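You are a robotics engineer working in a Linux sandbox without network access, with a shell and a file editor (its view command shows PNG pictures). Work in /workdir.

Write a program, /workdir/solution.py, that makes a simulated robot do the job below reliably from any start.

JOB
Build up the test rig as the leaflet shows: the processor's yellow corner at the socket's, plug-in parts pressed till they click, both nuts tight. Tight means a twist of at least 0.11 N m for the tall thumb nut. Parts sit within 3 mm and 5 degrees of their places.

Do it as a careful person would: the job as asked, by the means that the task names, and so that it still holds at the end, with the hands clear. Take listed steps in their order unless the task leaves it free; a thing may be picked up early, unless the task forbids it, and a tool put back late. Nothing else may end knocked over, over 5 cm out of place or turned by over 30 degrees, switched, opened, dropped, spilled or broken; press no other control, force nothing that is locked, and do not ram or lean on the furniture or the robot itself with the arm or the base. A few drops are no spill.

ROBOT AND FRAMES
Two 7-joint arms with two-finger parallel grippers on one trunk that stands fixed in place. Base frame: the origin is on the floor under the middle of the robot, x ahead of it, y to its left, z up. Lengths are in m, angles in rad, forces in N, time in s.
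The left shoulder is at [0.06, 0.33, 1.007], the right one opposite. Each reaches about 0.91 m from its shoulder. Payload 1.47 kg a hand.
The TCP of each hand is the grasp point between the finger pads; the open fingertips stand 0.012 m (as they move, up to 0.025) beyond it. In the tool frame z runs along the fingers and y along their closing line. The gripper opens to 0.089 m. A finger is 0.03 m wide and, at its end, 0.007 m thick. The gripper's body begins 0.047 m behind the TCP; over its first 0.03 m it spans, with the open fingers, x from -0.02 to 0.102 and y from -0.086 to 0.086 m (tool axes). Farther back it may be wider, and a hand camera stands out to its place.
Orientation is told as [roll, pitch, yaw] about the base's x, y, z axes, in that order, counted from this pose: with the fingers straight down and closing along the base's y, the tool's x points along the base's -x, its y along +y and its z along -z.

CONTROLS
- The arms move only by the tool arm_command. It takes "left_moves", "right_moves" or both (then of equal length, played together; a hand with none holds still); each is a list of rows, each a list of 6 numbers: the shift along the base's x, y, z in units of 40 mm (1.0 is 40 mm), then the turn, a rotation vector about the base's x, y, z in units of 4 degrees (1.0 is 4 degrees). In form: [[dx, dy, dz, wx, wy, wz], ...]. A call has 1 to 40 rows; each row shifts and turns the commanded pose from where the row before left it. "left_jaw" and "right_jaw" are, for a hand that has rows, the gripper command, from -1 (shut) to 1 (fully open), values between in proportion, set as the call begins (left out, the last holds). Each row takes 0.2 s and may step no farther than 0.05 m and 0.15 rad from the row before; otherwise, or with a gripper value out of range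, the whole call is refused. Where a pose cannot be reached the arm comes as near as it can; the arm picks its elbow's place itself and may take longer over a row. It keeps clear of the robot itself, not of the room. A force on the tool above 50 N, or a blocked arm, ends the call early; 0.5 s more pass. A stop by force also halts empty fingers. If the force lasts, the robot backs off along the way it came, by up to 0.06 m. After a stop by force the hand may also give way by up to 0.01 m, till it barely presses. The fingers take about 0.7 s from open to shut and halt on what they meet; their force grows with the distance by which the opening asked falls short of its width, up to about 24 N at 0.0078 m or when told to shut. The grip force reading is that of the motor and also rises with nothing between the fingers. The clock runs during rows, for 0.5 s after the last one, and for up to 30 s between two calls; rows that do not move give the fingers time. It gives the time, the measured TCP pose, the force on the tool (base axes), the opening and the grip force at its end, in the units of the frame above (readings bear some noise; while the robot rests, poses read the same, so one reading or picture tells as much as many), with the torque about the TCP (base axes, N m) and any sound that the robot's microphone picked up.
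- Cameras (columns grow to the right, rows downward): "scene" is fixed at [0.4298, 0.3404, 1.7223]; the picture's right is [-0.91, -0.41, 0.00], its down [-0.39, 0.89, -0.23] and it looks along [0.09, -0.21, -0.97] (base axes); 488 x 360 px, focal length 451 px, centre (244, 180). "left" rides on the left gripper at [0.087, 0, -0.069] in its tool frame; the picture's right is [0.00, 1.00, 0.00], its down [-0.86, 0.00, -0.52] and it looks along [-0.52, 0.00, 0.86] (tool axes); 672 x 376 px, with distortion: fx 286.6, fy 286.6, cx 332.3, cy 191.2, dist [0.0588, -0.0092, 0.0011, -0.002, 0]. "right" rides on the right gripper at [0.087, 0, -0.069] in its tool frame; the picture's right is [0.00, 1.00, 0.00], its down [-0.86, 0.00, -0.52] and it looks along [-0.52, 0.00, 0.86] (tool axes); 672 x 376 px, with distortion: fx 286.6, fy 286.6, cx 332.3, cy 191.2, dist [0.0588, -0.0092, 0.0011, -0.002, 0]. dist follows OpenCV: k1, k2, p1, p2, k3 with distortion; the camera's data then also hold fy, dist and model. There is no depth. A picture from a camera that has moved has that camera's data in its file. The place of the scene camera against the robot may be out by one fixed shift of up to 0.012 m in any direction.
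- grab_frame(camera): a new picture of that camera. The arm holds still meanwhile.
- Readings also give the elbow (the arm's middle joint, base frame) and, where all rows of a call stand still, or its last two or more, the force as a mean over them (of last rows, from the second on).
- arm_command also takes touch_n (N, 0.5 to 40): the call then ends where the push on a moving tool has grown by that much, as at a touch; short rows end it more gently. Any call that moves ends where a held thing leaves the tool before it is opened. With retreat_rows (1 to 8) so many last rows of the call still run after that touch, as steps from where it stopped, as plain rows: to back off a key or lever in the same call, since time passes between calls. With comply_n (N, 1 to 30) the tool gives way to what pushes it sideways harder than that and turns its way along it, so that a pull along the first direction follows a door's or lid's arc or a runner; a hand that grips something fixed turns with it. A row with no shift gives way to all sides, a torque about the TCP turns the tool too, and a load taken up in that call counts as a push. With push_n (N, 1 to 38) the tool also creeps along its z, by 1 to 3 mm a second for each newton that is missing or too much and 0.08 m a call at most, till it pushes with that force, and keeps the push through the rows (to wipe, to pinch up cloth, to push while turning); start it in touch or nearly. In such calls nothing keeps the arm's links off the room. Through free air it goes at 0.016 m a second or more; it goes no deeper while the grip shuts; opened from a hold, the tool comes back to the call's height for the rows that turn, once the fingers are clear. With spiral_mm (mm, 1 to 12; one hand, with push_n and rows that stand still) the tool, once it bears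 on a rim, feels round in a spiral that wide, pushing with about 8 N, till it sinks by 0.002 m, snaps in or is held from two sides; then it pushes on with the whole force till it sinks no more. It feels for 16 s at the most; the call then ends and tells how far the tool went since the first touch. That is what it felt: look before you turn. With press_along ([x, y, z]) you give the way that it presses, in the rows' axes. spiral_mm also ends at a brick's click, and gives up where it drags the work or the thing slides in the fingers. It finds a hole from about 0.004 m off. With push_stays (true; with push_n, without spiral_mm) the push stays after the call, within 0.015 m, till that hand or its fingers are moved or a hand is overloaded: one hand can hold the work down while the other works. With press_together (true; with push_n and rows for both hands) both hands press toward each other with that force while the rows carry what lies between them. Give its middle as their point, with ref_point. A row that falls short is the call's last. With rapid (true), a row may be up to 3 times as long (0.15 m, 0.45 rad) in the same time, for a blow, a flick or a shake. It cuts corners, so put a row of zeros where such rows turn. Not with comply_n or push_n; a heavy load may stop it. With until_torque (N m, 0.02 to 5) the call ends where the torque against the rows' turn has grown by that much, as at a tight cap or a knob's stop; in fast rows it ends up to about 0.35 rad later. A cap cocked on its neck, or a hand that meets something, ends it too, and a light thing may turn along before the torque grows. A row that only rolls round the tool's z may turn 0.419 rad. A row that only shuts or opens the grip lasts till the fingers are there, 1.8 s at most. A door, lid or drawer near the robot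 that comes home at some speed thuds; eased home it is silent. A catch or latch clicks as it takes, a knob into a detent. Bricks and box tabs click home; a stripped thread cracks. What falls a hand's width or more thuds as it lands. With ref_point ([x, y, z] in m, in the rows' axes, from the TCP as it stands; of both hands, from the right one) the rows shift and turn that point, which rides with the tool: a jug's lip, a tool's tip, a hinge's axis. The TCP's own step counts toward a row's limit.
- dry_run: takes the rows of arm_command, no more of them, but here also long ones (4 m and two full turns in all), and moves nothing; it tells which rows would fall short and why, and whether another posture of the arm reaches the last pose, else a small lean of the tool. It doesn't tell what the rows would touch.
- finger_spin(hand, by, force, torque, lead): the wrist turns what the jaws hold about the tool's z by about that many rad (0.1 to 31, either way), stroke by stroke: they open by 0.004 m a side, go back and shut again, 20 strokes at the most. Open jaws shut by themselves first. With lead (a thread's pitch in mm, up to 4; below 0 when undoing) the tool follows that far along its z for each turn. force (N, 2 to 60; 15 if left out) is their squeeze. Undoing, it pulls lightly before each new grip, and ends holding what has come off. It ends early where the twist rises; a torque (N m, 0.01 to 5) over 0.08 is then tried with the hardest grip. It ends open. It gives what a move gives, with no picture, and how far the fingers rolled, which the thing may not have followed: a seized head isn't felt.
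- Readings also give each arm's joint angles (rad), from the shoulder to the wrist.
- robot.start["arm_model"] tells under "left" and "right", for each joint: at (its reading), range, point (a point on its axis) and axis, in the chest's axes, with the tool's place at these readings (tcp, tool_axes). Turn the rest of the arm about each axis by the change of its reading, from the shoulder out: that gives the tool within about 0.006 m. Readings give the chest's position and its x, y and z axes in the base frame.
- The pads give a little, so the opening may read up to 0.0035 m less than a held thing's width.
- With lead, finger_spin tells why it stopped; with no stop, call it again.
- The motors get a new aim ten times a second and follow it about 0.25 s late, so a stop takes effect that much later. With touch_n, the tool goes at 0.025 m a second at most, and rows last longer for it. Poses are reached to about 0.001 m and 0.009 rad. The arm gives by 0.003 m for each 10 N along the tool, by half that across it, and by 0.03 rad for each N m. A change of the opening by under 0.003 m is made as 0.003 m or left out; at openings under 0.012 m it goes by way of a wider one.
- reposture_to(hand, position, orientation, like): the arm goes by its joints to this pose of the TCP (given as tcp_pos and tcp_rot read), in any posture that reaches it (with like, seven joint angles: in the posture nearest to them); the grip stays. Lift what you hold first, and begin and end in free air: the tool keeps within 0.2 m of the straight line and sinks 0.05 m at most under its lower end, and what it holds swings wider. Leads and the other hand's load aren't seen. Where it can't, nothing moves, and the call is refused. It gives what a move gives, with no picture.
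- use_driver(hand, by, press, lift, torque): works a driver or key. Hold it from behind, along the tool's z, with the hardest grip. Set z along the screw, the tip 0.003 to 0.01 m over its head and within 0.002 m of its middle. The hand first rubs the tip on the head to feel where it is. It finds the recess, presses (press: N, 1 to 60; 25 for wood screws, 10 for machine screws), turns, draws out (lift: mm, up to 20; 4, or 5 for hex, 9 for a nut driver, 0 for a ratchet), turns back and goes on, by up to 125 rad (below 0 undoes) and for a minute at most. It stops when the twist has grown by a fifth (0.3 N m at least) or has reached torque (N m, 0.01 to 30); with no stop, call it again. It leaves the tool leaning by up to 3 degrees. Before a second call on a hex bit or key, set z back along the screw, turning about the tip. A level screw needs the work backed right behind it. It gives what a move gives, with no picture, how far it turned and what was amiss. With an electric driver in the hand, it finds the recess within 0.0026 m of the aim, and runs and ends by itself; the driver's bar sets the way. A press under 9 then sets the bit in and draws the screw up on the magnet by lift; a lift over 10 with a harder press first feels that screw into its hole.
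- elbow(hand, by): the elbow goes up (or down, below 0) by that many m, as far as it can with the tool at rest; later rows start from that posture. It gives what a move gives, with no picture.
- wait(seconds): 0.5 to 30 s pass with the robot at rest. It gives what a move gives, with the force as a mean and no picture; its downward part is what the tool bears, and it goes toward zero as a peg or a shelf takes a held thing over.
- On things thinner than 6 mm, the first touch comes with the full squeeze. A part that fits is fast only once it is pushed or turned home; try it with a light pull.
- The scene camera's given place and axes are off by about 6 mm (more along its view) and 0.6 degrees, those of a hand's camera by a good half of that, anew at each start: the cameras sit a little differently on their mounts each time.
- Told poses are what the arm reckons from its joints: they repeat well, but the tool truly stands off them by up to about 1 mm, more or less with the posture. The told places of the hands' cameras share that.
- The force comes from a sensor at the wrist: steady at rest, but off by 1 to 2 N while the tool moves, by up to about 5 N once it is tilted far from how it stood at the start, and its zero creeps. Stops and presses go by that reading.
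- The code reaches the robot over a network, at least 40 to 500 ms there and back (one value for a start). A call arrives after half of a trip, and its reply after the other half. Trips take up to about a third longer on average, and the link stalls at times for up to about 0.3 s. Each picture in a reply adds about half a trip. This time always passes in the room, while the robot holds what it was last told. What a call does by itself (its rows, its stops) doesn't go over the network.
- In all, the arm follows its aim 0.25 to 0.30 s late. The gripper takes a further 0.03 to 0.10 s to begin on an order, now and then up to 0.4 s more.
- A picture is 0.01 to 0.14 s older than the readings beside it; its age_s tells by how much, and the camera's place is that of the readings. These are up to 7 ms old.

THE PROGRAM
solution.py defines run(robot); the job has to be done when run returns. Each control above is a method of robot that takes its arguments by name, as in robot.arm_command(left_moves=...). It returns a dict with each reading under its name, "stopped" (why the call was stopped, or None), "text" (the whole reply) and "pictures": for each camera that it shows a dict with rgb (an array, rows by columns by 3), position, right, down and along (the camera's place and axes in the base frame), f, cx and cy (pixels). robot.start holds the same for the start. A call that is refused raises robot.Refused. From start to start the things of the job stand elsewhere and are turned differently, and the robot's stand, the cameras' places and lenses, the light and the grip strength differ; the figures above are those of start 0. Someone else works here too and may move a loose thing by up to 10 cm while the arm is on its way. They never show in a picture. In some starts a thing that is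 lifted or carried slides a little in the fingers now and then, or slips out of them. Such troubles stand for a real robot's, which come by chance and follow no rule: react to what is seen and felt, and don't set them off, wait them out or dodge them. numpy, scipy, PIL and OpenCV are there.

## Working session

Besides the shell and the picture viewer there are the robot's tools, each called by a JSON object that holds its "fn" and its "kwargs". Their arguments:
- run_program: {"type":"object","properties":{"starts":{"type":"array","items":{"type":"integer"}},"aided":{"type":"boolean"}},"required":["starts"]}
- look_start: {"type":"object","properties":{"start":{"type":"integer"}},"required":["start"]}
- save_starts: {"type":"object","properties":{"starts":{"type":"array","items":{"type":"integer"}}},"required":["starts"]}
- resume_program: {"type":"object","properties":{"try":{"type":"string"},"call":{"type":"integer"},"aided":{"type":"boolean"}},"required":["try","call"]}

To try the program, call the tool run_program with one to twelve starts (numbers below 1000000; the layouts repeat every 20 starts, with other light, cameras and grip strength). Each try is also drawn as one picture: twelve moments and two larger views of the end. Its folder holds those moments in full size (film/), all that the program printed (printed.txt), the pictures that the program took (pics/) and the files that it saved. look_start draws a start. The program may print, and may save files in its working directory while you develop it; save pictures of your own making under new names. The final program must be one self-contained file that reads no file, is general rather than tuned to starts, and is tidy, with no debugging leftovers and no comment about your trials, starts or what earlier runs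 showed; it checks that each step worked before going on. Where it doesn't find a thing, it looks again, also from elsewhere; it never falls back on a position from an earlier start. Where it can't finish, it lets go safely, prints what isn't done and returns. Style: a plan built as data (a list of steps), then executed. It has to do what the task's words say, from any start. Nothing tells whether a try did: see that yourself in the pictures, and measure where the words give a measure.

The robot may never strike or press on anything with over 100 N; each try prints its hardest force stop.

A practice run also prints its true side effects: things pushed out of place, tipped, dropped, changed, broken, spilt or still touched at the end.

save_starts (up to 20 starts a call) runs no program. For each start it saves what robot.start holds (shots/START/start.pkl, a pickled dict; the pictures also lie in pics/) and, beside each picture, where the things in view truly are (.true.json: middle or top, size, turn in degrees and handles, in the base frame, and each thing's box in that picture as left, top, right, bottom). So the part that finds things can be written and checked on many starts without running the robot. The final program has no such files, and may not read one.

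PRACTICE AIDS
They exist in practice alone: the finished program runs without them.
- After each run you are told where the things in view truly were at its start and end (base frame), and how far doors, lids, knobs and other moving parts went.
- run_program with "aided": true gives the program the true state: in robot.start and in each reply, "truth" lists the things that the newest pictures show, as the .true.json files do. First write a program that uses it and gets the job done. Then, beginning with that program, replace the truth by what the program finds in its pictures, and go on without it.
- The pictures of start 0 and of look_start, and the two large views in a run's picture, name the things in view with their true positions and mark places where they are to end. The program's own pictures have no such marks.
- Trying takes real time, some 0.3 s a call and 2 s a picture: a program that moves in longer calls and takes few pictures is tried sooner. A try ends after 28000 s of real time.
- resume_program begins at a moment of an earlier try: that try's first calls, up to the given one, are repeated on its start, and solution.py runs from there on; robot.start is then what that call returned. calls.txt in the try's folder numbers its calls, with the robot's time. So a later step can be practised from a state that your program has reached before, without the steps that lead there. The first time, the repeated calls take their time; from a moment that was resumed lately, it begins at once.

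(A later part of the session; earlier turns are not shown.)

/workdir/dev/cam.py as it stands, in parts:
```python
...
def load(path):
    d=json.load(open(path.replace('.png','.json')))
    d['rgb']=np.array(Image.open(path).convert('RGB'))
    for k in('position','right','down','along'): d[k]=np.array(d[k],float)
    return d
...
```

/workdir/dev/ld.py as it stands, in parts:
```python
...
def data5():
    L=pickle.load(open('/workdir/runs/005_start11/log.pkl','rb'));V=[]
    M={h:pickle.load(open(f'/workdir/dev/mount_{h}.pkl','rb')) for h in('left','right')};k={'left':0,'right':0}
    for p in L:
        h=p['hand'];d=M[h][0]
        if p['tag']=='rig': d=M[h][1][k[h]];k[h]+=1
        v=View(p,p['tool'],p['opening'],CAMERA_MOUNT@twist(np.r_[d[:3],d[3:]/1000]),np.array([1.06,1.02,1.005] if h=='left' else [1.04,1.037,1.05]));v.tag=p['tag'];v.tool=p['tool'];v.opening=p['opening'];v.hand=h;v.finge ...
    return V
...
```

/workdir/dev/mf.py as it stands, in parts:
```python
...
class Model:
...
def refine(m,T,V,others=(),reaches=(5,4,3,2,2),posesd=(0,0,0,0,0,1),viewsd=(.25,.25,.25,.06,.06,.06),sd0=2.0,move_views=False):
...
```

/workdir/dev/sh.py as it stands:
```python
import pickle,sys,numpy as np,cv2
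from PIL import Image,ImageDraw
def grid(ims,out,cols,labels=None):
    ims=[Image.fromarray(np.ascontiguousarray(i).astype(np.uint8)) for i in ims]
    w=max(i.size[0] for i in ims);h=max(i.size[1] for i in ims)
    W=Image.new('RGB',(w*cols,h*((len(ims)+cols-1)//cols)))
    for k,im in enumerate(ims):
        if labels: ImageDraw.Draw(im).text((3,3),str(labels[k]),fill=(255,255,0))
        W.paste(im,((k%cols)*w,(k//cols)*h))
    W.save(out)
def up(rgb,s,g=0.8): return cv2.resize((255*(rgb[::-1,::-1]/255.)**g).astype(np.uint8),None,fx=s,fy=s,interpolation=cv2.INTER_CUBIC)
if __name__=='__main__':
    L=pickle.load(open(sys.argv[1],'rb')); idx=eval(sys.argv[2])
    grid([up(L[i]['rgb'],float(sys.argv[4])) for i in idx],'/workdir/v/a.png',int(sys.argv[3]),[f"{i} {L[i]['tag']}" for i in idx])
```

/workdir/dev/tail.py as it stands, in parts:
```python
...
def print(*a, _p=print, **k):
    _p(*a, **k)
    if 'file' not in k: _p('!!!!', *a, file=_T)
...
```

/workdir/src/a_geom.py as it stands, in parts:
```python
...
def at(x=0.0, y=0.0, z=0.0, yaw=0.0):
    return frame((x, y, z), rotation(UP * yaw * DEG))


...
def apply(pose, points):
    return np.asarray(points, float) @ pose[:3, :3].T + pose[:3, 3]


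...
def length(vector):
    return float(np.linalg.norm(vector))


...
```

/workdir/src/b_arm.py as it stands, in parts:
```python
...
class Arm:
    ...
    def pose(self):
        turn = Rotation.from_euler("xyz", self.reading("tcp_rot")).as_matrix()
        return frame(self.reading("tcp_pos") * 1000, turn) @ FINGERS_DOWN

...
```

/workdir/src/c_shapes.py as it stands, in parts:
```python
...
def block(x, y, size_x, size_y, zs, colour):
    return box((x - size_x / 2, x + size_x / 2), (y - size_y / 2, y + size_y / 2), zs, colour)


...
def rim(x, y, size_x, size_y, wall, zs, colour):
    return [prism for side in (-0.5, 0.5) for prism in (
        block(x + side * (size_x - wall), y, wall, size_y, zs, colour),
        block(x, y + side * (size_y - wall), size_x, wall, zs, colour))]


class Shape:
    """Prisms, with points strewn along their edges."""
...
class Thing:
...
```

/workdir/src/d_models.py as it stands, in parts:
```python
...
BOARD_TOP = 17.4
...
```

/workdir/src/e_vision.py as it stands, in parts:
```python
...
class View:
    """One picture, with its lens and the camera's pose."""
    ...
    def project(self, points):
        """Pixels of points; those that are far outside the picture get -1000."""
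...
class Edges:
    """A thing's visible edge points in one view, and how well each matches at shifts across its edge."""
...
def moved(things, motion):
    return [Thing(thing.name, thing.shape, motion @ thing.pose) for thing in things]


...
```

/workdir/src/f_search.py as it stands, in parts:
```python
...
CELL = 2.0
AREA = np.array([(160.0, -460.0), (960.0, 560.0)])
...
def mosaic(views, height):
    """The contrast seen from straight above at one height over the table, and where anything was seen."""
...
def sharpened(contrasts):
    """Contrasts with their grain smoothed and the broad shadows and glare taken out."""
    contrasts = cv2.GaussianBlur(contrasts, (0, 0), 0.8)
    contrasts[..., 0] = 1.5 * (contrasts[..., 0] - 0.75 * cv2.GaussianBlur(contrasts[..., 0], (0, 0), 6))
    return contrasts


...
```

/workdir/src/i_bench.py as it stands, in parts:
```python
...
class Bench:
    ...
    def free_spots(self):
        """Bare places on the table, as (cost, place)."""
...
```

```bash
cd /workdir && cat > tr.sh <<'E'
#!/bin/bash
# tr.sh run from to [grep]
sed -n "/==== $2 /,/==== $3 /p" /workdir/runs/$1/trace.txt | sed -E 's/ (left|right) joints allow[^|]*//; s/np.float64//g; s/ +/ /g; s/\[ /[/g; s/ [0-9.]+s$//; s/the force on the tool changed.*/TOUCH/' | grep -E "${4:-.}" | cut -c1-${5:-200}
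E
chmod +x tr.sh; ./tr.sh 007_start5 3 99 '====|\*|push|fing|install|!!|route|jaw.: -1|stopped' 420; tail -12 runs/007_start5/trace.txt | cut -c1-120
```

```text
==== 3 cooler (call 168)
 route ('right', (0.8), 'w', 55, 'lean', 0, 0, 'yaw', 89, -89, 69, 63, array([510.82, -20.32, 767.34]))
179 372s arm_ r {'right_jaw': -1.0} [535.3 -217.6 772.6] F [-0.2 0.6 -0.2] w 54.9
 * aimed [0.1 0.85 13.57 -0. 0. -0. ]
193 398s arm_ r {'touch_n': 3} [511.1 -20.3 800.4] F [0. 0.6 -0.2] w 54.9| stopped in row 16 (right hand): TOUCH
 * touch True 1.26
195 401s arm_ r {'push_n': 10} [511.3 -20.3 799.8] F [-4.2 -3.2 9.2] w 54.9
 * push 10 0.67
 fit#114 install cooler q0.80 n638 [0.27 0.96 0.81 0.62 -0.23 0.45]
==== 4 first thumb nut (call 198)
 route ('right', (2.1), 'w', 17.8, 'lean', 0, 0, 'yaw', 87, -135, 31.8, 25.8, array([510.61, 21.65, 779.56]))
208 424s arm_ r {'right_jaw': -1.0} [420.8 -252.5 796.5] F [0.2 0.4 -0.6] w 18.0
 * aimed [-0.32 0.32 11.24 0.01 -0. -0.01]
222 448s arm_ r {'touch_n': 3} [510.4 21.2 823.9] F [0. 0.3 0.1] w 18.0| stopped in row 9 (right hand): TOUCH
 * touch True 4.54
224 509s fing r {'by': 31, 'force': 15, 'torque': 0.14, 'lead': 0.7} [511. 21.7 821.9] F [0. 0.3 0. ] w 27.9 fingers rolled: 19.199 | strokes: 7
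 * spin 2.54
226 570s fing r {'by': 31, 'force': 15, 'torque': 0.14, 'lead': 0.7} [510.9 21.5 821. ] F [-0.3 0. 0. ] w 27.9 fingers rolled: 15.533 | strokes: 6
 * spin 1.64
228 602s fing r {'by': 31, 'force': 15, 'torque': 0.14, 'lead': 0.7} [511.1 21.3 820.8] F [-0.3 0. 0.2] w 27.9 fingers rolled: 3.578 | strokes: 4 | stopped: the twist at the wrist rose to the torque asked for
 * spin 1.44
 fit#131 install first thumb nut q0.91 n136 [-2.05 0.08 -3.15 0.28 -0.89 -0.16]
==== 5 second thumb nut (call 232)
 route ('right', (2.0), 'w', 17.8, 'lean', 0, 0, 'yaw', 87, 135, 31.8, 25.8, array([511.41, -62.16, 779.42]))
242 622s arm_ r {'right_jaw': -1.0} [457. -291.2 797.5] F [-0.2 0. 0.3] w 18.0
 * aimed [0.11 -0.61 10.2 -0. -0. 0. ]
256 646s arm_ r {'touch_n': 3} [512.3 -62.6 828.1] F [-1. -0.2 0.6] w 18.0| stopped in row 6 (right hand): TOUCH
 * touch True 7.4
258 706s fing r {'by': 31, 'force': 15, 'torque': 0.14, 'lead': 0.7} [511.2 -62.5 826.8] F [-0.9 0. 0.2] w 27.9 fingers rolled: 17.279 | strokes: 7
 * spin 6.1
260 776s fing r {'by': 31, 'force': 15, 'torque': 0.14, 'lead': 0.7} [511.2 -62.8 825.5] F [-0.8 0. 0.9] w 27.9 fingers rolled: 19.373 | strokes: 7
 * spin 4.79
262 810s fing r {'by': 31, 'force': 15, 'torque': 0.14, 'lead': 0.7} [511.1 -62.7 824.8] F [-1. -0.1 0.6] w 27.9 fingers rolled: 3.176 | strokes: 4 | stopped: the twist at the wrist rose to the torque asked for
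 * spin 4.09
 fit#148 install second thumb nut q0.88 n133 [-1.94 -0.4 -3.16 0.3 -0.25 -0.29]
==== 6 fan (call 266)
 route ('right', (1.3), 'w', 50, 'lean', 0, 0, 'yaw', -169, -89, 64, 58, array([510.78, -20.01, 788.22]))
275 829s arm_ r {'right_jaw': -1.0} [645.7 -240.8 768.2] F [-1. 0. 0.5] w 50.1
 * aimed [-0.03 0.1 4.96 -0.01 0. -0. ]
286 846s arm_ r {'touch_n': 3} [511.2 -20.8 817.2] F [-0.9 -0.4 1. ] w 50.1| stopped in row 7 (right hand): TOUCH
 * touch True 0.66
288 850s arm_ r {'push_n': 10} [511.5 -20.7 816.9] F [-4.1 -1.8 9.1] w 50.1
 * push 10 0.36
 fit#168 install fan q0.88 n259 [0.52 0.92 0.81 0.12 0.16 0.19]
==== 7 first memory module (call 291)
 route ('left', (1.0), 'w', 5.7, 'lean', 0, 0, 'yaw', 87, -179, 19.7, 10.7, array([517.97, -94.59, 758.91]))
302 876s arm_ l {'left_jaw': -1.0} [608.8 179.3 785.8] F [-0.3 -0.1 0.6] w 6.3
 * aimed [-0.06 0.24 8.63 0.01 0. 0. ]
313 894s arm_ l {'touch_n': 3} [513.8 -94.8 803.1] F [0.1 0.1 1.2] w 6.3| stopped in row 5 (left hand): TOUCH
 * touch True 7.13
315 904s arm_ l {'push_n': 8, 'spiral_mm': 3} [515.4 -93.6 798.9] F [0.3 -0.6 1.3] w 6.3| the left tool went since the first touch: [0.0016, 0.0012, -0.0035] | stopped in row 5 (left hand): it sank and bears again, or is held from two sides; the commanded pose is now the measured one
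 * spiral 2.96
316 908s arm_ l {'push_n': 10} [516.2 -93.9 798.6] F [-2.3 2.6 9.8] w 6.3
 * push 10 2.66
317 910s arm_ l {'push_n': 20} [515.7 -94.2 797.7] F [-7. 5.5 19.4] w 6.3| heard: snap
 * push 20 1.76
318 914s arm_ l {'push_n': 32} [517.7 -94.4 791.2] F [-9.6 10.6 32.3] w 6.3
 * push 32 -4.73
!!!! first memory module: the left arm fell short
!!!! not done: first memory module
!!!! cpu 85
   * push 10 2.66
317 910s arm_ l {'push_n': 20} [515.7 -94.2 797.7] F [-7.   5.5 19.4] w 6.3 left joints allow a turn about the tool's z 
   * push 20 1.76
318 914s arm_ l {'push_n': 32} [517.7 -94.4 791.2] F [-9.6 10.6 32.3] w 6.3 left joints allow a turn about the tool's z 
   * push 32 -4.73
319 916s arm_ l {'left_jaw': -0.76} [517.7 -94.4 791. ] F [-0.2 -0.2  0.2] w 10.8 left joints allow a turn about the too
320 918s arm_ l  [515.  -93.4 815.1] F [0.  0.  0.1] w 10.8 left joints allow a turn about the tool's z of: [4.189, -2.7
!!!! first memory module: the left arm fell short
!!!! not done: first memory module
321 920s arm_ l  [515.  -93.4 876.4] F [ 0.1 -0.3  0.2] w 10.8 left joints allow a turn about the tool's z of: [4.189, -
322 922s repo l  [ 329.3  480.5 1000.2] F [ 0.  -0.4  0.3] w 10.8 
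!!!! cpu 85
```

View /workdir/runs/007_start5/film.png

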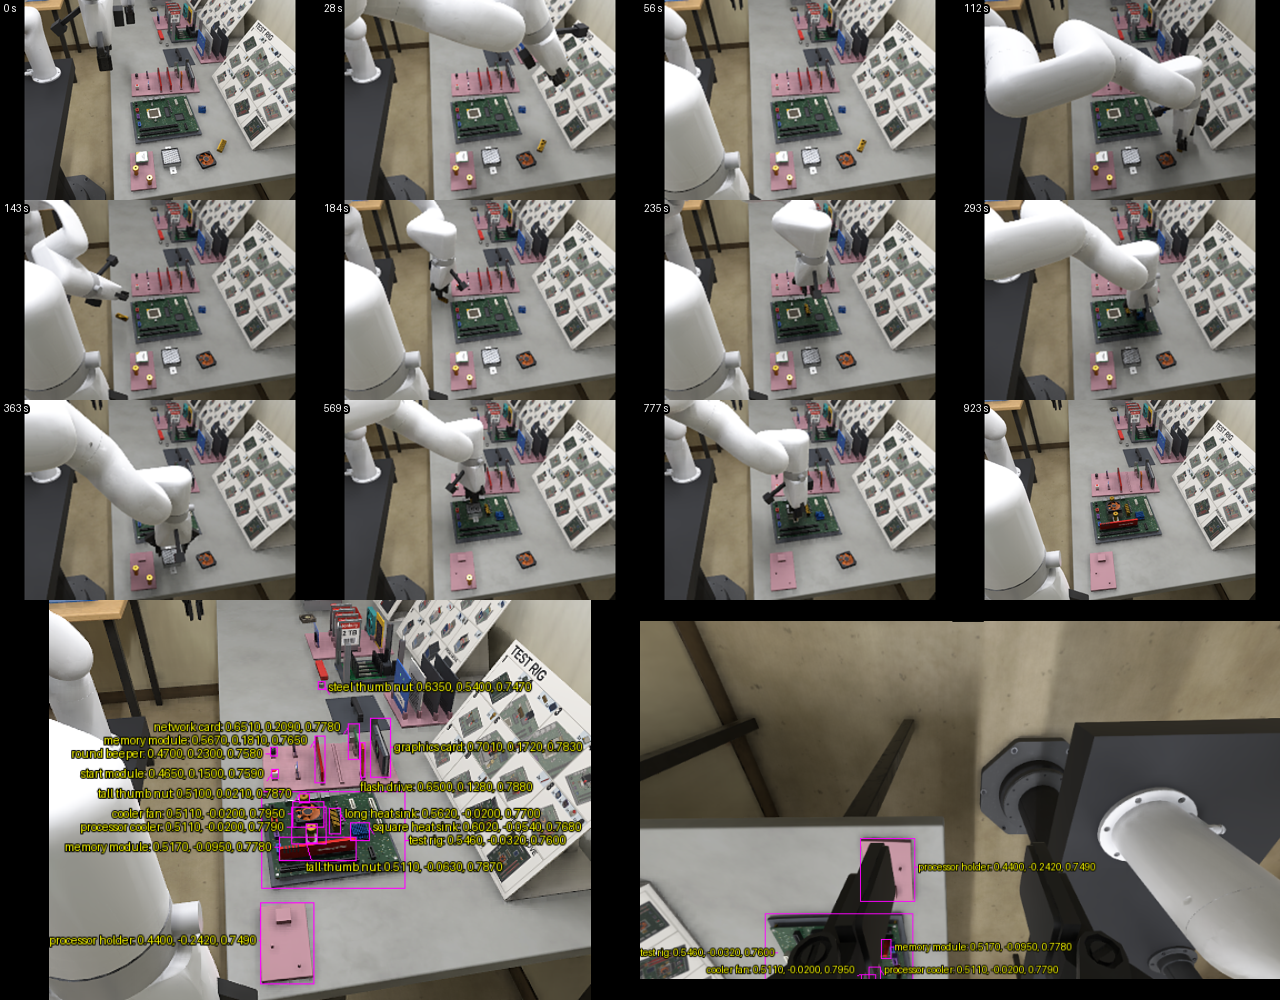

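```bash
cd /workdir/dev && cat >> ld.py <<'E'
def fits(run): return pickle.load(open(f'/workdir/runs/{run}/fits.pkl','rb'))
def fview(run,v):
    (p,a),pose=v;p=dict(p,rgb=cv2.imread(f"/workdir/runs/{run}/p{p['n']}.png")[...,::-1]);w=View(p,*a);w.pose=pose;w.n=p['n'];return w
def fthings(L): return [Thing(n,globals()[s],p) for n,s,p in L]
def crop(v,c,r,size=400,things=(),others=(),g=0.7,col=(0,255,255)):
    p=v.project(np.array(c,float));d=length(v.pose[:3,3]-c);q=r/d*v.focal;k=size/2/q
    M=np.array([[k,0,size/2-p[0]*k],[0,k,size/2-p[1]*k]])
    im=cv2.warpAffine((255*np.clip(v.image/255,0,1)**g).astype(np.uint8),M,(size,size),flags=cv2.INTER_CUBIC)
    for t in things:
        e=Edges(v,t,[o for o in (*things,*others) if o is not t],2)
        if len(e.points):
            for x in e.pixels@M[:,:2].T+M[:,2]: cv2.circle(im,tuple(int(round(a)) for a in x),1,col,-1)
    cv2.putText(im,str(getattr(v,'n','')),(3,14),0,0.5,(255,255,0),1);return im
def show(ims,cols,name='/workdir/v/o.png'):
    ims=list(ims)+[np.zeros_like(ims[0])]*(-len(ims)%cols)
    cv2.imwrite(name,np.vstack([np.hstack(ims[i:i+cols]) for i in range(0,len(ims),cols)])[...,::-1])
def fshow(run,ks,r=40,size=330,both=True):
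    F=fits(run);out=[]
    for k in ks:
        f=F[k];v=fview(run,f['views'][0]);T=moved(fthings(f['things']),f['motion'])
        if both: out.append(crop(v,T[0].middle,r,size))
        out.append(crop(v,T[0].middle,r,size,T,fthings(f['others'])))
    return out
E
python - <<'E'
from ld import *
run='007_start5';F=fits(run);out=[]
for k,c in((51,(15,12,21)),(55,(15,12,21)),(56,(15,12,21)),(56,(55,-22,21)),(75,(55,-22,21)),(76,(55,-22,21))):
    f=F[k];v=fview(run,f['views'][0]);T=moved(fthings(f['things']),f['motion']);out.append(crop(v,apply(T[0].pose,c),33,400,g=0.55))
show(out,3)
E
```

```text
(no output)
```

View /workdir/v/o.png

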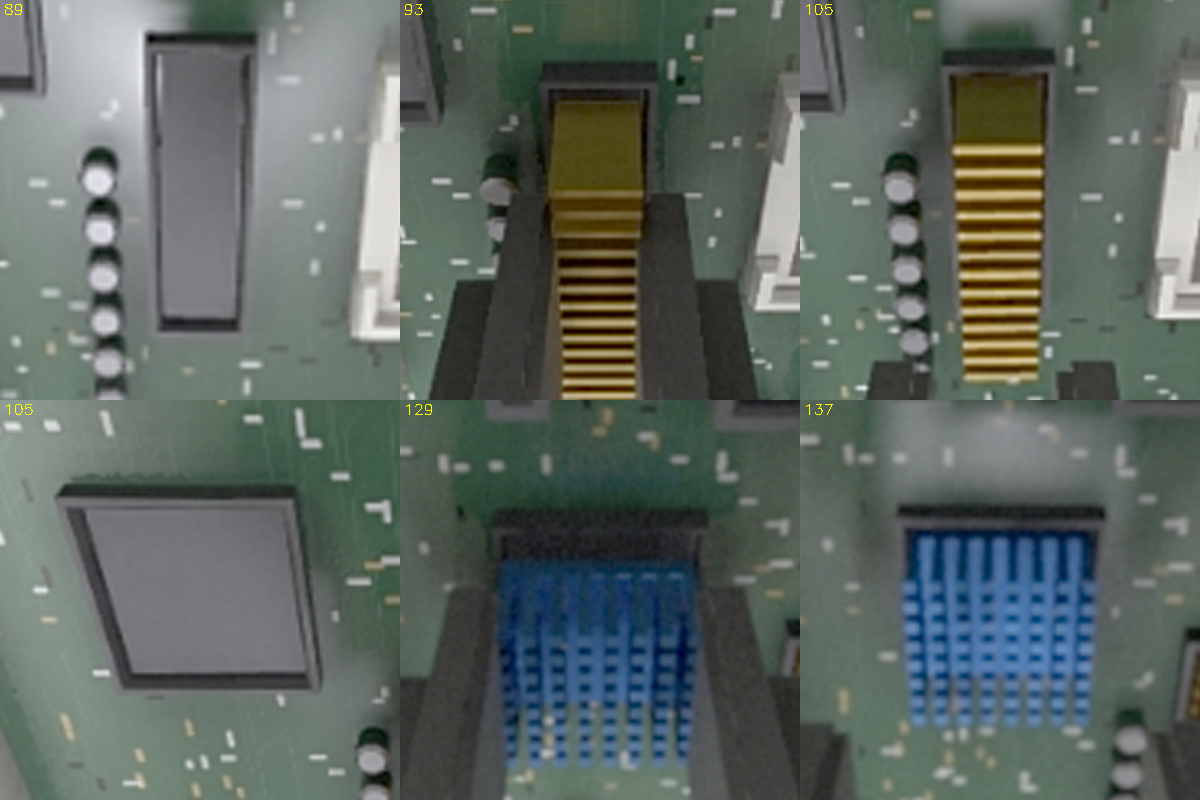

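```bash
cd /workdir/dev && cat mf.py && sed -n 1,12p m_fin.py
```

```text
# model fitting: source text with P(v) for free numbers
from ld import *
import re
def trav(e,P): return ((e.view.project(P)-e.pixels)*e.across).sum(-1)
class Model:
    def __init__(s,src,spacing=1.5):
        s.src=src;s.x0=np.array([float(v) for v in re.findall(r'P\(([-\d.]+)\)',src)]);s.x=s.x0.copy();s.spacing=spacing
        k=iter(range(999));s.code=compile(re.sub(r'P\([-\d.]+\)',lambda m:f'X[{next(k)}]',src),'m','exec')
    def shape(s,x=None):
        g=dict(globals(),X=s.x if x is None else x);exec(s.code,g);return Shape(g['M'],s.spacing)
    def text(s,sd=None):
        k=iter(range(999))
        def f(m):
            i=next(k);return f'P({s.x[i]:.1f})'+('?' if sd is not None and sd[i]>0.25 else '')
        return re.sub(r'P\([-\d.]+\)',f,s.src)
def refine(m,T,V,others=(),reaches=(5,4,3,2,2),posesd=(0,0,0,0,0,1),viewsd=(.25,.25,.25,.06,.06,.06),sd0=2.0,move_views=False):
    th=Thing('t',None,T);n=len(m.x);V0=[v.pose.copy() for v in V];D=np.zeros((len(V),6));T0=T.copy();g=np.zeros(6)
    U=np.array([1,1,1,DEG,DEG,DEG])
    for reach in reaches:
        m.x+=np.random.rand(n)*1e-2
        th.shape=m.shape();th.pose=T0@twist(g)
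        dP=[]
        for i in range(n):
            for e in(1e-5,-1e-5):
                x=m.x.copy();x[i]+=e;p=m.shape(x).points
                if p.shape==th.shape.points.shape: break
            dP.append((p-th.shape.points)/e)
        S=[(k,Edges(v,th,list(others),reach)) for k,v in enumerate(V)];S=[(k,e) for k,e in S if len(e.points)>3]
        J=[]
        for k,e in S:
            p=th.shape.points[e.chosen];j=np.zeros((len(p),n+6+6*len(V)));W=apply(th.pose,p)
            for i in range(n): j[:,i]=trav(e,apply(th.pose,p+dP[i][e.chosen]*1e-3))/1e-3
            for i in range(6):
                d=np.eye(6)[i]*1e-4;j[:,n+i]=trav(e,apply(th.pose@twist(d),p))/1e-4
                j[:,n+6+6*k+i]=trav(e,apply(V[k].pose@inverse(twist(d))@inverse(V[k].pose),W))/1e-4
            J.append(j)
        J=np.vstack(J);cut=np.cumsum([len(e.chosen) for k,e in S])[:-1]
        pr=np.diag(1/np.r_[np.full(n,sd0),np.array(posesd)*U+1e-6,np.tile(np.array(viewsd)*U,len(V))]**2);cur=np.r_[m.x-m.x0,g,D.ravel()];dx=np.zeros(len(cur))
        for w in np.geomspace(0.6*reach,0.6,10):
            ways,wt=np.hstack([e.pull(mv,w) for (k,e),mv in zip(S,np.split(J@dx,cut))]);wt=wt/1.0
            H=J.T*wt@J+pr;dx+=np.linalg.solve(H,J.T@(wt*ways)-pr@(cur+dx))
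        cur+=dx;m.x=m.x0+cur[:n];g=cur[n:n+6];D=cur[n+6:].reshape(-1,6)
        for v,p0,d in zip(V,V0,D): v.pose=p0@twist(d)
    th.shape=m.shape();th.pose=T0@twist(g)
    print(m.text(np.sqrt(np.diag(np.linalg.inv(H)))[:n]).strip());print('# pose',th.pose[:3,3],heading(th.pose).round(2),g[3:]/DEG,'meanw',wt.mean().round(2),'rms',np.sqrt((wt*ways**2).sum()/wt.sum()).round(2))
    th.views=[View.__new__(View) for v in V]
    for a,v in zip(th.views,V): a.__dict__.update(v.__dict__)
    if not move_views:
        for v,p0 in zip(V,V0): v.pose=p0
    return th
def overlay(v,th,others=(),s=3,crop=True,pad=12,size=None):
    e=Edges(v,th,list(others),1)
    c=v.project(apply(th.pose,th.shape.corners));c=c[c[:,0]>-999]
    if not len(c): return np.zeros((10,10,3))
    lo=np.clip(c.min(0)-pad,0,v.size-2).astype(int);hi=np.maximum(np.clip(c.max(0)+pad,0,v.size),lo+2).astype(int)
    if not crop: lo,hi=np.array([0,0]),v.size
    if size: s=size/max(hi-lo)
    im=cv2.resize((255*(v.image[lo[1]:hi[1],lo[0]:hi[0]]/255)**0.7).astype(np.uint8),None,fx=s,fy=s,interpolation=cv2.INTER_CUBIC)
    if len(e.points):
        for p,q in zip(e.pixels,e.scores[:,2:5].max(1)):
            cv2.circle(im,tuple((((p-lo+.5)*s-.5)*16).astype(int)),14,(0,255,0) if q>0.7 else (255,0,255),-1,cv2.LINE_AA,4)
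    return im[::-1,::-1]
from mf import *
import copy
A=data5();L=pickle.load(open('/workdir/runs/005_start11/log.pkl','rb'))
def reach(w): return np.sqrt(50**2-(w/2-10.7)**2)-24.9
V=[]
for i in (46,47,48,49,54,55,53,52):
    tool,w=L[i]['tools']['left']
    for s in(0,180):
        v=copy.copy(A[i]);v.pose=inverse(tool@turned(z=s)@frame((0,w/2,reach(w))))@A[i].pose;V.append(v)
m=Model('''
G=(45,45,45);h,c=P(15),P(4);t=P(0.0);g=P(1.0);k=P(-1.0)
def plate(h,t): return [(t,-h+c),(t,h-c),(t-c,h),(-40,h),(-40,-h),(t-c,-h)]
```

```bash
cd /workdir/dev && cat > m_rim.py <<'E'
from mf import *
A=data5();V=[A[i] for i in (1,2,4,5,7,8,10,11,27,29,31,33)]
T=at(380.5,-30.3,740,-3.22)
for x,y,a,b in((15,12,16.7,52.7),(55,-22,32.8,32.8)):
  for top in(22.0,23.5):
    m=Model(f'''M=[*rim({x},{y},P({a}),P({b}),P(1.5),(BOARD_TOP,P({top})),(66,66,70)),block({x},{y},P({a-4}),P({b-4}),(BOARD_TOP,P(20.5)),(84,85,90))]''',1.0)
    th=refine(m,T,V,[Thing('b',Shape([block(0,0,220,190,(16,BOARD_TOP),(60,84,68))],20),T)],reaches=(3,2,2,2),posesd=(.2,.2,0,0,0,.1),viewsd=(.15,.15,.15,.03,.03,.03))
out=[]
for v in (A[2],A[5],A[29],A[33]):
    out.append(crop(v,apply(T,(55,-22,20)),26,300,g=.5));out.append(crop(v,apply(T,(55,-22,20)),26,300,[th],g=.5))
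show(out,4)
E
python m_rim.py
```

```text
M=[*rim(15,12,P(16.7),P(53.0),P(2.1),(BOARD_TOP,P(21.8)),(66,66,70)),block(15,12,P(11.8),P(48.0),(BOARD_TOP,P(19.7)),(84,85,90))]
# pose [380.51 -30.03 740.  ] -3.25 [ 0.   -0.   -0.03] meanw 0.49 rms 0.34
M=[*rim(15,12,P(16.9),P(53.0),P(1.4),(BOARD_TOP,P(22.0)),(66,66,70)),block(15,12,P(11.7),P(48.0),(BOARD_TOP,P(19.5)),(84,85,90))]
# pose [380.6 -30.1 740. ] -3.22 [-0.  0. -0.] meanw 0.51 rms 0.35
M=[*rim(55,-22,P(33.5),P(33.4),P(2.4),(BOARD_TOP,P(22.4)),(66,66,70)),block(55,-22,P(28.2),P(27.9),(BOARD_TOP,P(18.9)),(84,85,90))]
# pose [380.33 -30.31 740.  ] -3.18 [-0.   -0.    0.04] meanw 0.55 rms 0.34
M=[*rim(55,-22,P(33.2),P(33.1),P(1.4),(BOARD_TOP,P(22.2)),(66,66,70)),block(55,-22,P(27.6),P(27.5),(BOARD_TOP,P(19.2)),(84,85,90))]
# pose [380.44 -30.22 740.  ] -3.17 [-0.   -0.    0.05] meanw 0.59 rms 0.32
```

View /workdir/v/o.png

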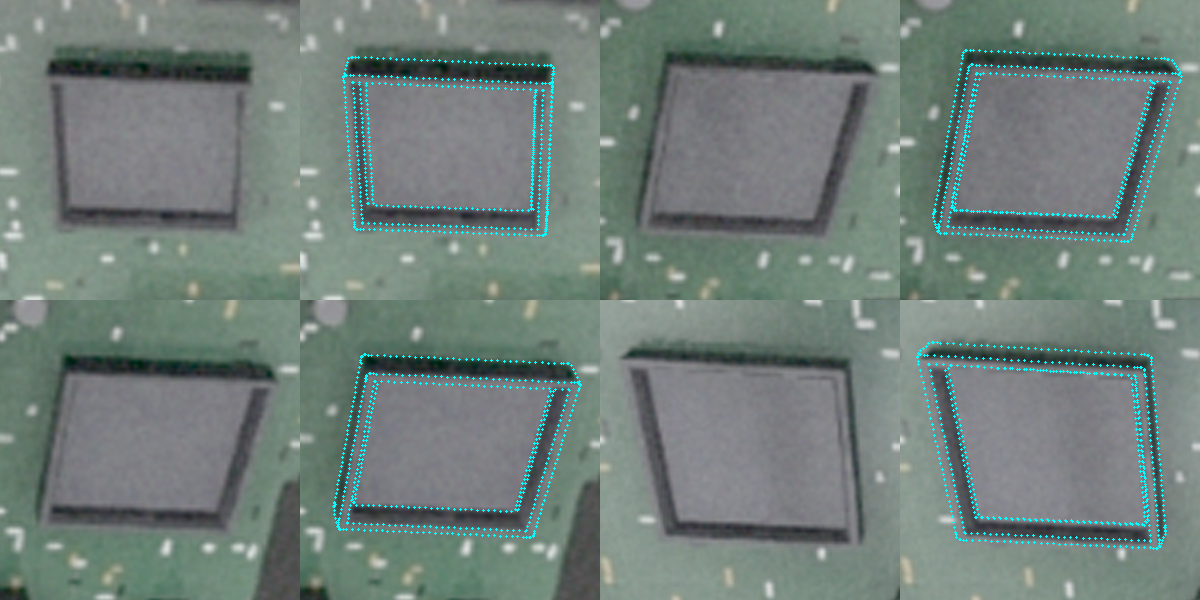

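```bash
cd /workdir && grep spiral_mm runs/007_start5/trace.txt | cut -d'|' -f2- ; ./tr.sh 007_start11 0 1 'search|route|track|sight|!!|REF|repo' 130 | head -40; grep -E 'search|mount' runs/007_start0/trace.txt; cd dev; cat >> ld.py <<'E'
class _U(pickle.Unpickler):
    def persistent_load(s,k): return globals().get(k)
def state(run,k):
    b=_U(open(f'/workdir/runs/{run}/state{k}.pkl','rb')).load()[0]
    for v in b.overviews: v.image=v.image.astype(np.float32)
    return b
def spotmap(b):
    seen,cov=mosaic(b.overviews,0);sh=sharpened(seen)
    im=np.clip(128+seen*200,0,255).astype(np.uint8);im2=np.clip(128+sh*600,0,255).astype(np.uint8)
    for c,p in b.free_spots(): cv2.circle(im,tuple(int(a) for a in ((p-AREA[0])/CELL)[::-1]),16,(255,0,0),1)
    return np.ascontiguousarray(im[::-1,::-1]),np.ascontiguousarray(im2[::-1,::-1])
E
python - <<'E'
from ld import *
out=[]
for s in(0,2,11):
    b=state(f'007_start{s}',0);print([(round(c,1),p) for c,p in b.free_spots()]);out+=spotmap(b)
show(out[::2]+out[1::2],3)
E
```

```text
 the left tool went since the first touch: [0.001, -0.0007, 0.0003] | stopped in row 5 (left hand): it sank and bears again, or is held from two sides; the commanded pose is now the measured one
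 the right tool went since the first touch: [-0.001, -0.0004, 0.0003] | stopped in row 5 (right hand): it sank and bears again, or is held from two sides; the commanded pose is now the measured one
 the left tool went since the first touch: [0.0016, 0.0012, -0.0035] | stopped in row 5 (left hand): it sank and bears again, or is held from two sides; the commanded pose is now the measured one
 route None
 route ('left', (12.4), 'w', 48.2, 'lean', 45, -25, 'yaw', -176, 45, 62.2, 56.2, array([567.82, -34.18, 742.02]))
36 86s repo l [407. -288.2 877. ] F [-0.5 0.5 0. ] w 30.0 
 fit#12 track long heat sink q0.66 n367 [0.56 0.05 0.01 0. -0. 0.55]
 fit#13 sight long heat sink q0.66 n367 [0. -0. 0.01 0. -0. 0. ]
 fit#14 sight long heat sink q0.77 n367 [-0.14 -0.02 -0.01 -0. 0. -0.05]
!!!! long heat sink: the long heat sink lies otherwise than planned
 route None
 route ('right', (12.4), 'w', 48.2, 'lean', -20, 50, 'yaw', -175, 180, 62.2, 56.2, array([566.92, -32. , 742.02]))
39 91s repo l [329.4 480.2 999.5] F [-0.7 1. 0.4] w 61.9 
40 93s repo r [429.3 -286.3 878.2] F [0.3 -0.3 0.1] w 29.6 
 fit#15 track long heat sink q0.73 n575 [0.26 0.12 -0.12 0. -0. 0.07]
 fit#16 sight long heat sink q0.73 n575 [-0.06 -0. -0.09 0. -0. 0. ]
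 fit#17 sight long heat sink q0.58 n470 [-0.22 -0.02 -0.02 -0. 0. -0.03]
 fit#18 track long heat sink q0.05 n562 [2.86 0.35 -0.03 -0. 0. -0.9 ]
!!!! long heat sink: the long heat sink is not where it was
46 100s repo r [380.5 -289.5 1035.9] F [0.1 -0.7 0. ] w 62.7 
49 103s repo r [470.8 -289.1 1035.5] F [0.1 -0.6 0.1] w 19.8 
 search long heat sink 0.45 (array([433.55, -247.12]), 0)
 route None
 route None
 route ('right', (2.9), 'w', 48.2, 'lean', -5, -5, 'yaw', -176, 4, 56.2, 56.2, array([578.97, -31.32, 745.9 ]))
51 108s repo r [431.9 -247. 876.2] F [0. -0.4 -0.2] w 19.8 
 fit#19 track long heat sink q0.68 n582 [-0.73 -0.62 -0.1 -0. 0. 0.22]
 fit#20 sight long heat sink q0.68 n582 [-0.04 -0. -0.09 -0. 0. 0. ]
 fit#21 sight long heat sink q0.57 n483 [-0.05 -0.01 -0.03 -0. 0. 0.28]
 fit#22 track long heat sink q0.68 n567 [0.2 0.09 -0.02 -0. -0. -0.11]
 fit#23 sight long heat sink q0.68 n567 [-0. -0. -0.01 -0. -0. 0. ]
 fit#24 sight long heat sink q0.57 n457 [-0.12 -0.02 -0.08 -0. -0. 0.1 ]
 fit#25 track long heat sink q0.70 n555 [-0.03 0.12 -0.1 -0. -0. 0.16]
 fit#26 sight long heat sink q0.70 n555 [-0.03 -0. -0.04 -0. -0. 0. ]
 fit#27 sight long heat sink q0.59 n457 [-0.15 -0.02 -0.08 -0. -0. 0.1 ]
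63 123s repo r [571.4 -31.4 876.8] F [0. -0.6 0. ] w 47.9 
 route None
 route ('right', (11.8), 'w', 48.2, 'lean', 45, -25, 'yaw', -175, 0, 62.2, 56.2, array([554.92, -106. , 742.02]))
71 139s repo r [558.1 -32.5 877.6] F [-0.1 -0.6 0.2] w 55.9 
 fit#32 track long heat sink q0.75 n370 [0.29 -0.36 -0.1 -0. -0. -0.1 ]
 fit#33 sight long heat sink q0.75 n370 [0. -0. -0.1 -0. -0. 0. ]
 fit#34 sight long heat sink q0.65 n370 [-0.03 0. -0.06 -0. 0. -0.04]
 fit#35 track long heat sink q0.84 n370 [-0.15 0.09 -0.25 -0. -0. 0.17]
     search rig 0.38 (array([564.07, 118.54]), 0)
   * mount right [-1.44  0.64  3.07  0.17  0.16  0.1 ]
   * mount left [-0.53  0.45 -3.64 -0.08  1.08 -1.38]
     search tray 0.63 (array([426.04, -76.33]), -1)
     search holder 0.59 (array([560.32, 320.87]), -1)
     search long heat sink 0.54 (array([750.52, -26.55]), 28)
     search square heat sink 0.65 (array([412.97, 150.04]), 170)
     search cooler 0.38 (array([558.25, -92.69]), 111)
     search fan 0.74 (array([754.94, 107.14]), 93)
[(np.float64(1.4), array([408.,  32.])), (np.float64(1.6), array([672., -66.])), (np.float64(1.6), array([408.,  92.])), (np.float64(1.9), array([620., -36.])), (np.float64(1.9), array([ 642., -118.])), (np.float64(2.0), array([ 718., -106.]))]
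[(np.float64(1.4), array([ 406., -108.])), (np.float64(1.6), array([ 410., -168.])), (np.float64(1.7), array([ 580., -164.])), (np.float64(1.7), array([628., 116.])), (np.float64(1.8), array([300.,   0.])), (np.float64(2.0), array([304.,  60.]))]
[(np.float64(1.2), array([570., -32.])), (np.float64(1.2), array([574.,  48.])), (np.float64(1.4), array([558., -94.])), (np.float64(1.5), array([580., 108.])), (np.float64(1.9), array([574., 168.])), (np.float64(1.9), array([ 580., -150.]))]
```

View /workdir/v/o.png

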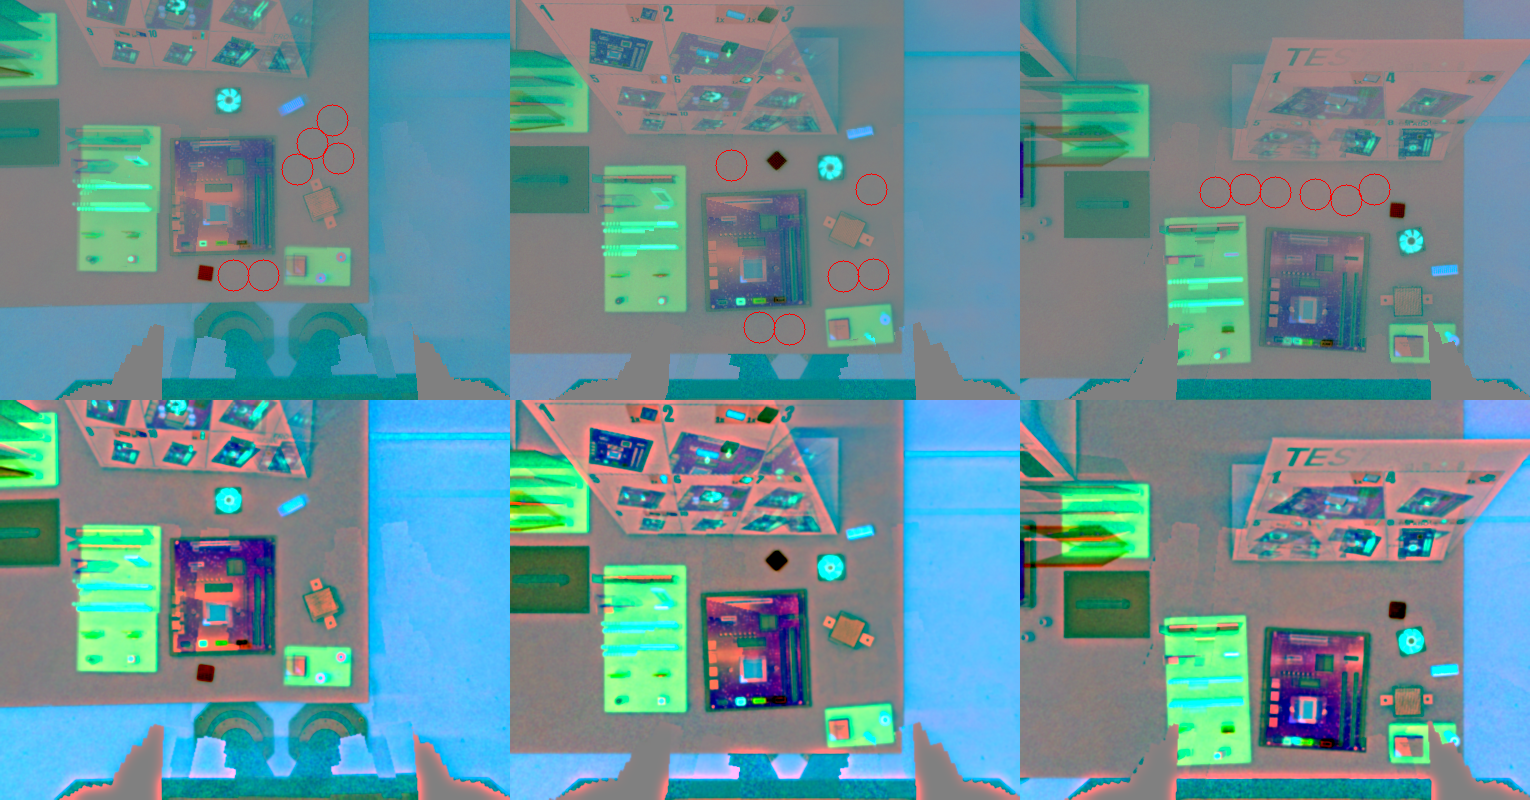

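```bash
cd /workdir && for s in 0 2 5 11; do grep -E 'calibrate|mount' runs/007_start$s/trace.txt | sed -E 's/ +/ /g; s/ [0-9.]+s$//; s/fit#[0-9]+ calibrate//' | paste - - - - - - - | cut -c1-420; done; cd dev; python - <<'E'
from ld import *
show(fshow('007_start5',[47,49,52],32,300)+fshow('007_start0',[6,7,9],90,300),6)
E
```

```text
  rig q0.92 n2567 [ 1.21 -4.46 3. 0.11 -0.5 -0.35]	  finger q0.83 n160 [ 1.86 1.01 -2.27 -0.44 -1.92 -0.41]	  rig q0.92 n2095 [ 3.15 -3.92 2.87 0.19 -0.08 -0.33]	  finger q0.71 n154 [ 1.82 1.46 -2.82 0.41 -0.32 0.2 ]	  rig q0.91 n2417 [ 2.42 -1.67 2.91 -0.1 0.07 -0.3 ]	  finger q0.69 n168 [ 3.34 0.86 -4.53 -0.47 0.07 -0.85]	 * mount right [-1.44 0.64 3.07 0.17 0.16 0.1 ]
  rig q0.92 n2607 [ 2.32 0.98 -8.07 -0.15 -0.09 0. ]	  finger q0.61 n178 [-0.83 -1.38 2.39 -2.17 0.44 2.54]	  rig q0.90 n2148 [-2.23 2.77 -8.09 0.07 -0.29 -0.04]	  finger q0.48 n203 [ 2.27 -0.34 1.21 0.27 0.61 2.36]	  rig q0.88 n2534 [-4.15 -1.65 -8.15 0.26 0.19 -0.05]	  finger q0.60 n184 [-1.83 -2.78 2.83 0.77 0.08 0.22]	 * mount left [-0.53 0.45 -3.64 -0.08 1.08 -1.38]
  rig q0.92 n2494 [ 1.86 -2.36 1.62 -0.28 0.08 0.17]	  finger q0.85 n159 [ 1.5 -1.55 -1.87 -0.57 -1.05 -0.62]	  rig q0.92 n2101 [ 2.82 0.37 1.56 -0.14 -0.24 0.17]	  finger q0.63 n169 [ 1.29 -1.08 -2.09 0.22 0.45 0.18]	  rig q0.90 n2468 [-0.08 1.35 1.5 0.23 -0.15 0.16]	  finger q0.64 n174 [ 1.18 -1.28 -1.58 -0.06 -0.42 -0.15]	 * mount right [ 1.66 -0.06 2.47 -0.18 -0.18 0.05]
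  rig q0.92 n2541 [-1.85 -0.14 0.47 0.05 -0.13 -0.19]	  finger q0.82 n165 [ 1.13 1.17 -1.22 -0.62 -1.59 -0.69]	  rig q0.92 n2097 [-0.21 -0.42 0.37 0.33 0.1 -0.22]	  finger q0.68 n162 [ 1.06 1.75 -1.51 0.44 -0.32 0.12]	  rig q0.89 n2469 [ 0.14 1.21 0.53 0.11 0.37 -0.25]	  finger q0.74 n170 [ 1.42 1.3 -2.41 -0.15 1.11 -0.99]	 * mount left [-1.78 0.49 1.58 0.13 0.18 0.12]
  rig q0.92 n2521 [ 2.03 -6.4 0.03 -0.17 -0.37 -0.13]	  finger q0.79 n169 [-1.12 0.24 0.68 -0.13 -1.1 -0.43]	  rig q0.92 n2128 [ 0.96 -7.81 0.11 0.14 -0.29 -0.06]	  finger q0.77 n162 [-0.89 0.69 -0.34 0.61 0.71 0.41]	  rig q0.89 n2702 [ 1.72 -8.53 0.06 0.2 0.1 -0.12]	  finger q0.71 n154 [-0.79 0.28 -3.42 1.03 1.02 -0.46]	 * mount right [-0.41 -1.07 -0.78 -0.11 0.08 0.24]
  rig q0.91 n2620 [ 1.96 3.22 -6.92 0.21 0.09 0.06]	  finger q0.74 n210 [-2.07 -2.63 6.33 -0.59 -1.87 0.06]	  rig q0.90 n2134 [-3.93 2.68 -6.92 -0.09 0.33 0.08]	  finger q0.64 n216 [-2.05 -2.44 4.94 -0.89 -0.02 0.65]	  rig q0.88 n2541 [-2.94 -3.1 -7.04 -0.26 -0.04 0.05]	  finger q0.60 n194 [-2.17 -2.58 2.08 0.78 -0.49 0.16]	 * mount left [ 1.74 1.79 -6.44 0.36 0.23 -0.48]
  rig q0.92 n2624 [-0.54 -1.11 -5.3 -0.11 -0.2 -0.12]	  finger q0.72 n203 [-3.61 -2.56 5.34 -0.63 -1.57 -0.75]	  rig q0.89 n2230 [-6.56 -2.36 -5.19 0.12 -0.05 -0.03]	  finger q0.54 n207 [-3.57 -2.05 4.61 0.19 0.37 0.06]	  rig q0.89 n2707 [-5.27 -8.47 -5.33 0.04 0.18 -0.02]	  finger q0.59 n173 [-2.9 -2.05 -0.04 1.16 0.3 -0.27]	 * mount right [ 1.8 -0.35 -6.18 0.01 0.19 -0. ]
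  rig q0.93 n2561 [ 4.91 -0.42 1.06 -0.35 -0.25 0.01]	  finger q0.79 n163 [ 0.4 -4.09 -0.74 0.14 -1.16 -0.31]	  rig q0.91 n2139 [ 1.18 5.42 0.96 0.31 -0.32 0.11]	  finger q0.73 n161 [ 0.26 -3.9 -1.03 0.41 0.53 0.01]	  rig q0.90 n2458 [-4.55 1.25 0.95 0.27 0.31 0.06]	  finger q0.72 n162 [ 0.18 -3.91 -0.7 0.49 -0.29 -0.08]	 * mount left [ 3.87 -0.52 1.12 -0.27 0.17 0.25]
```

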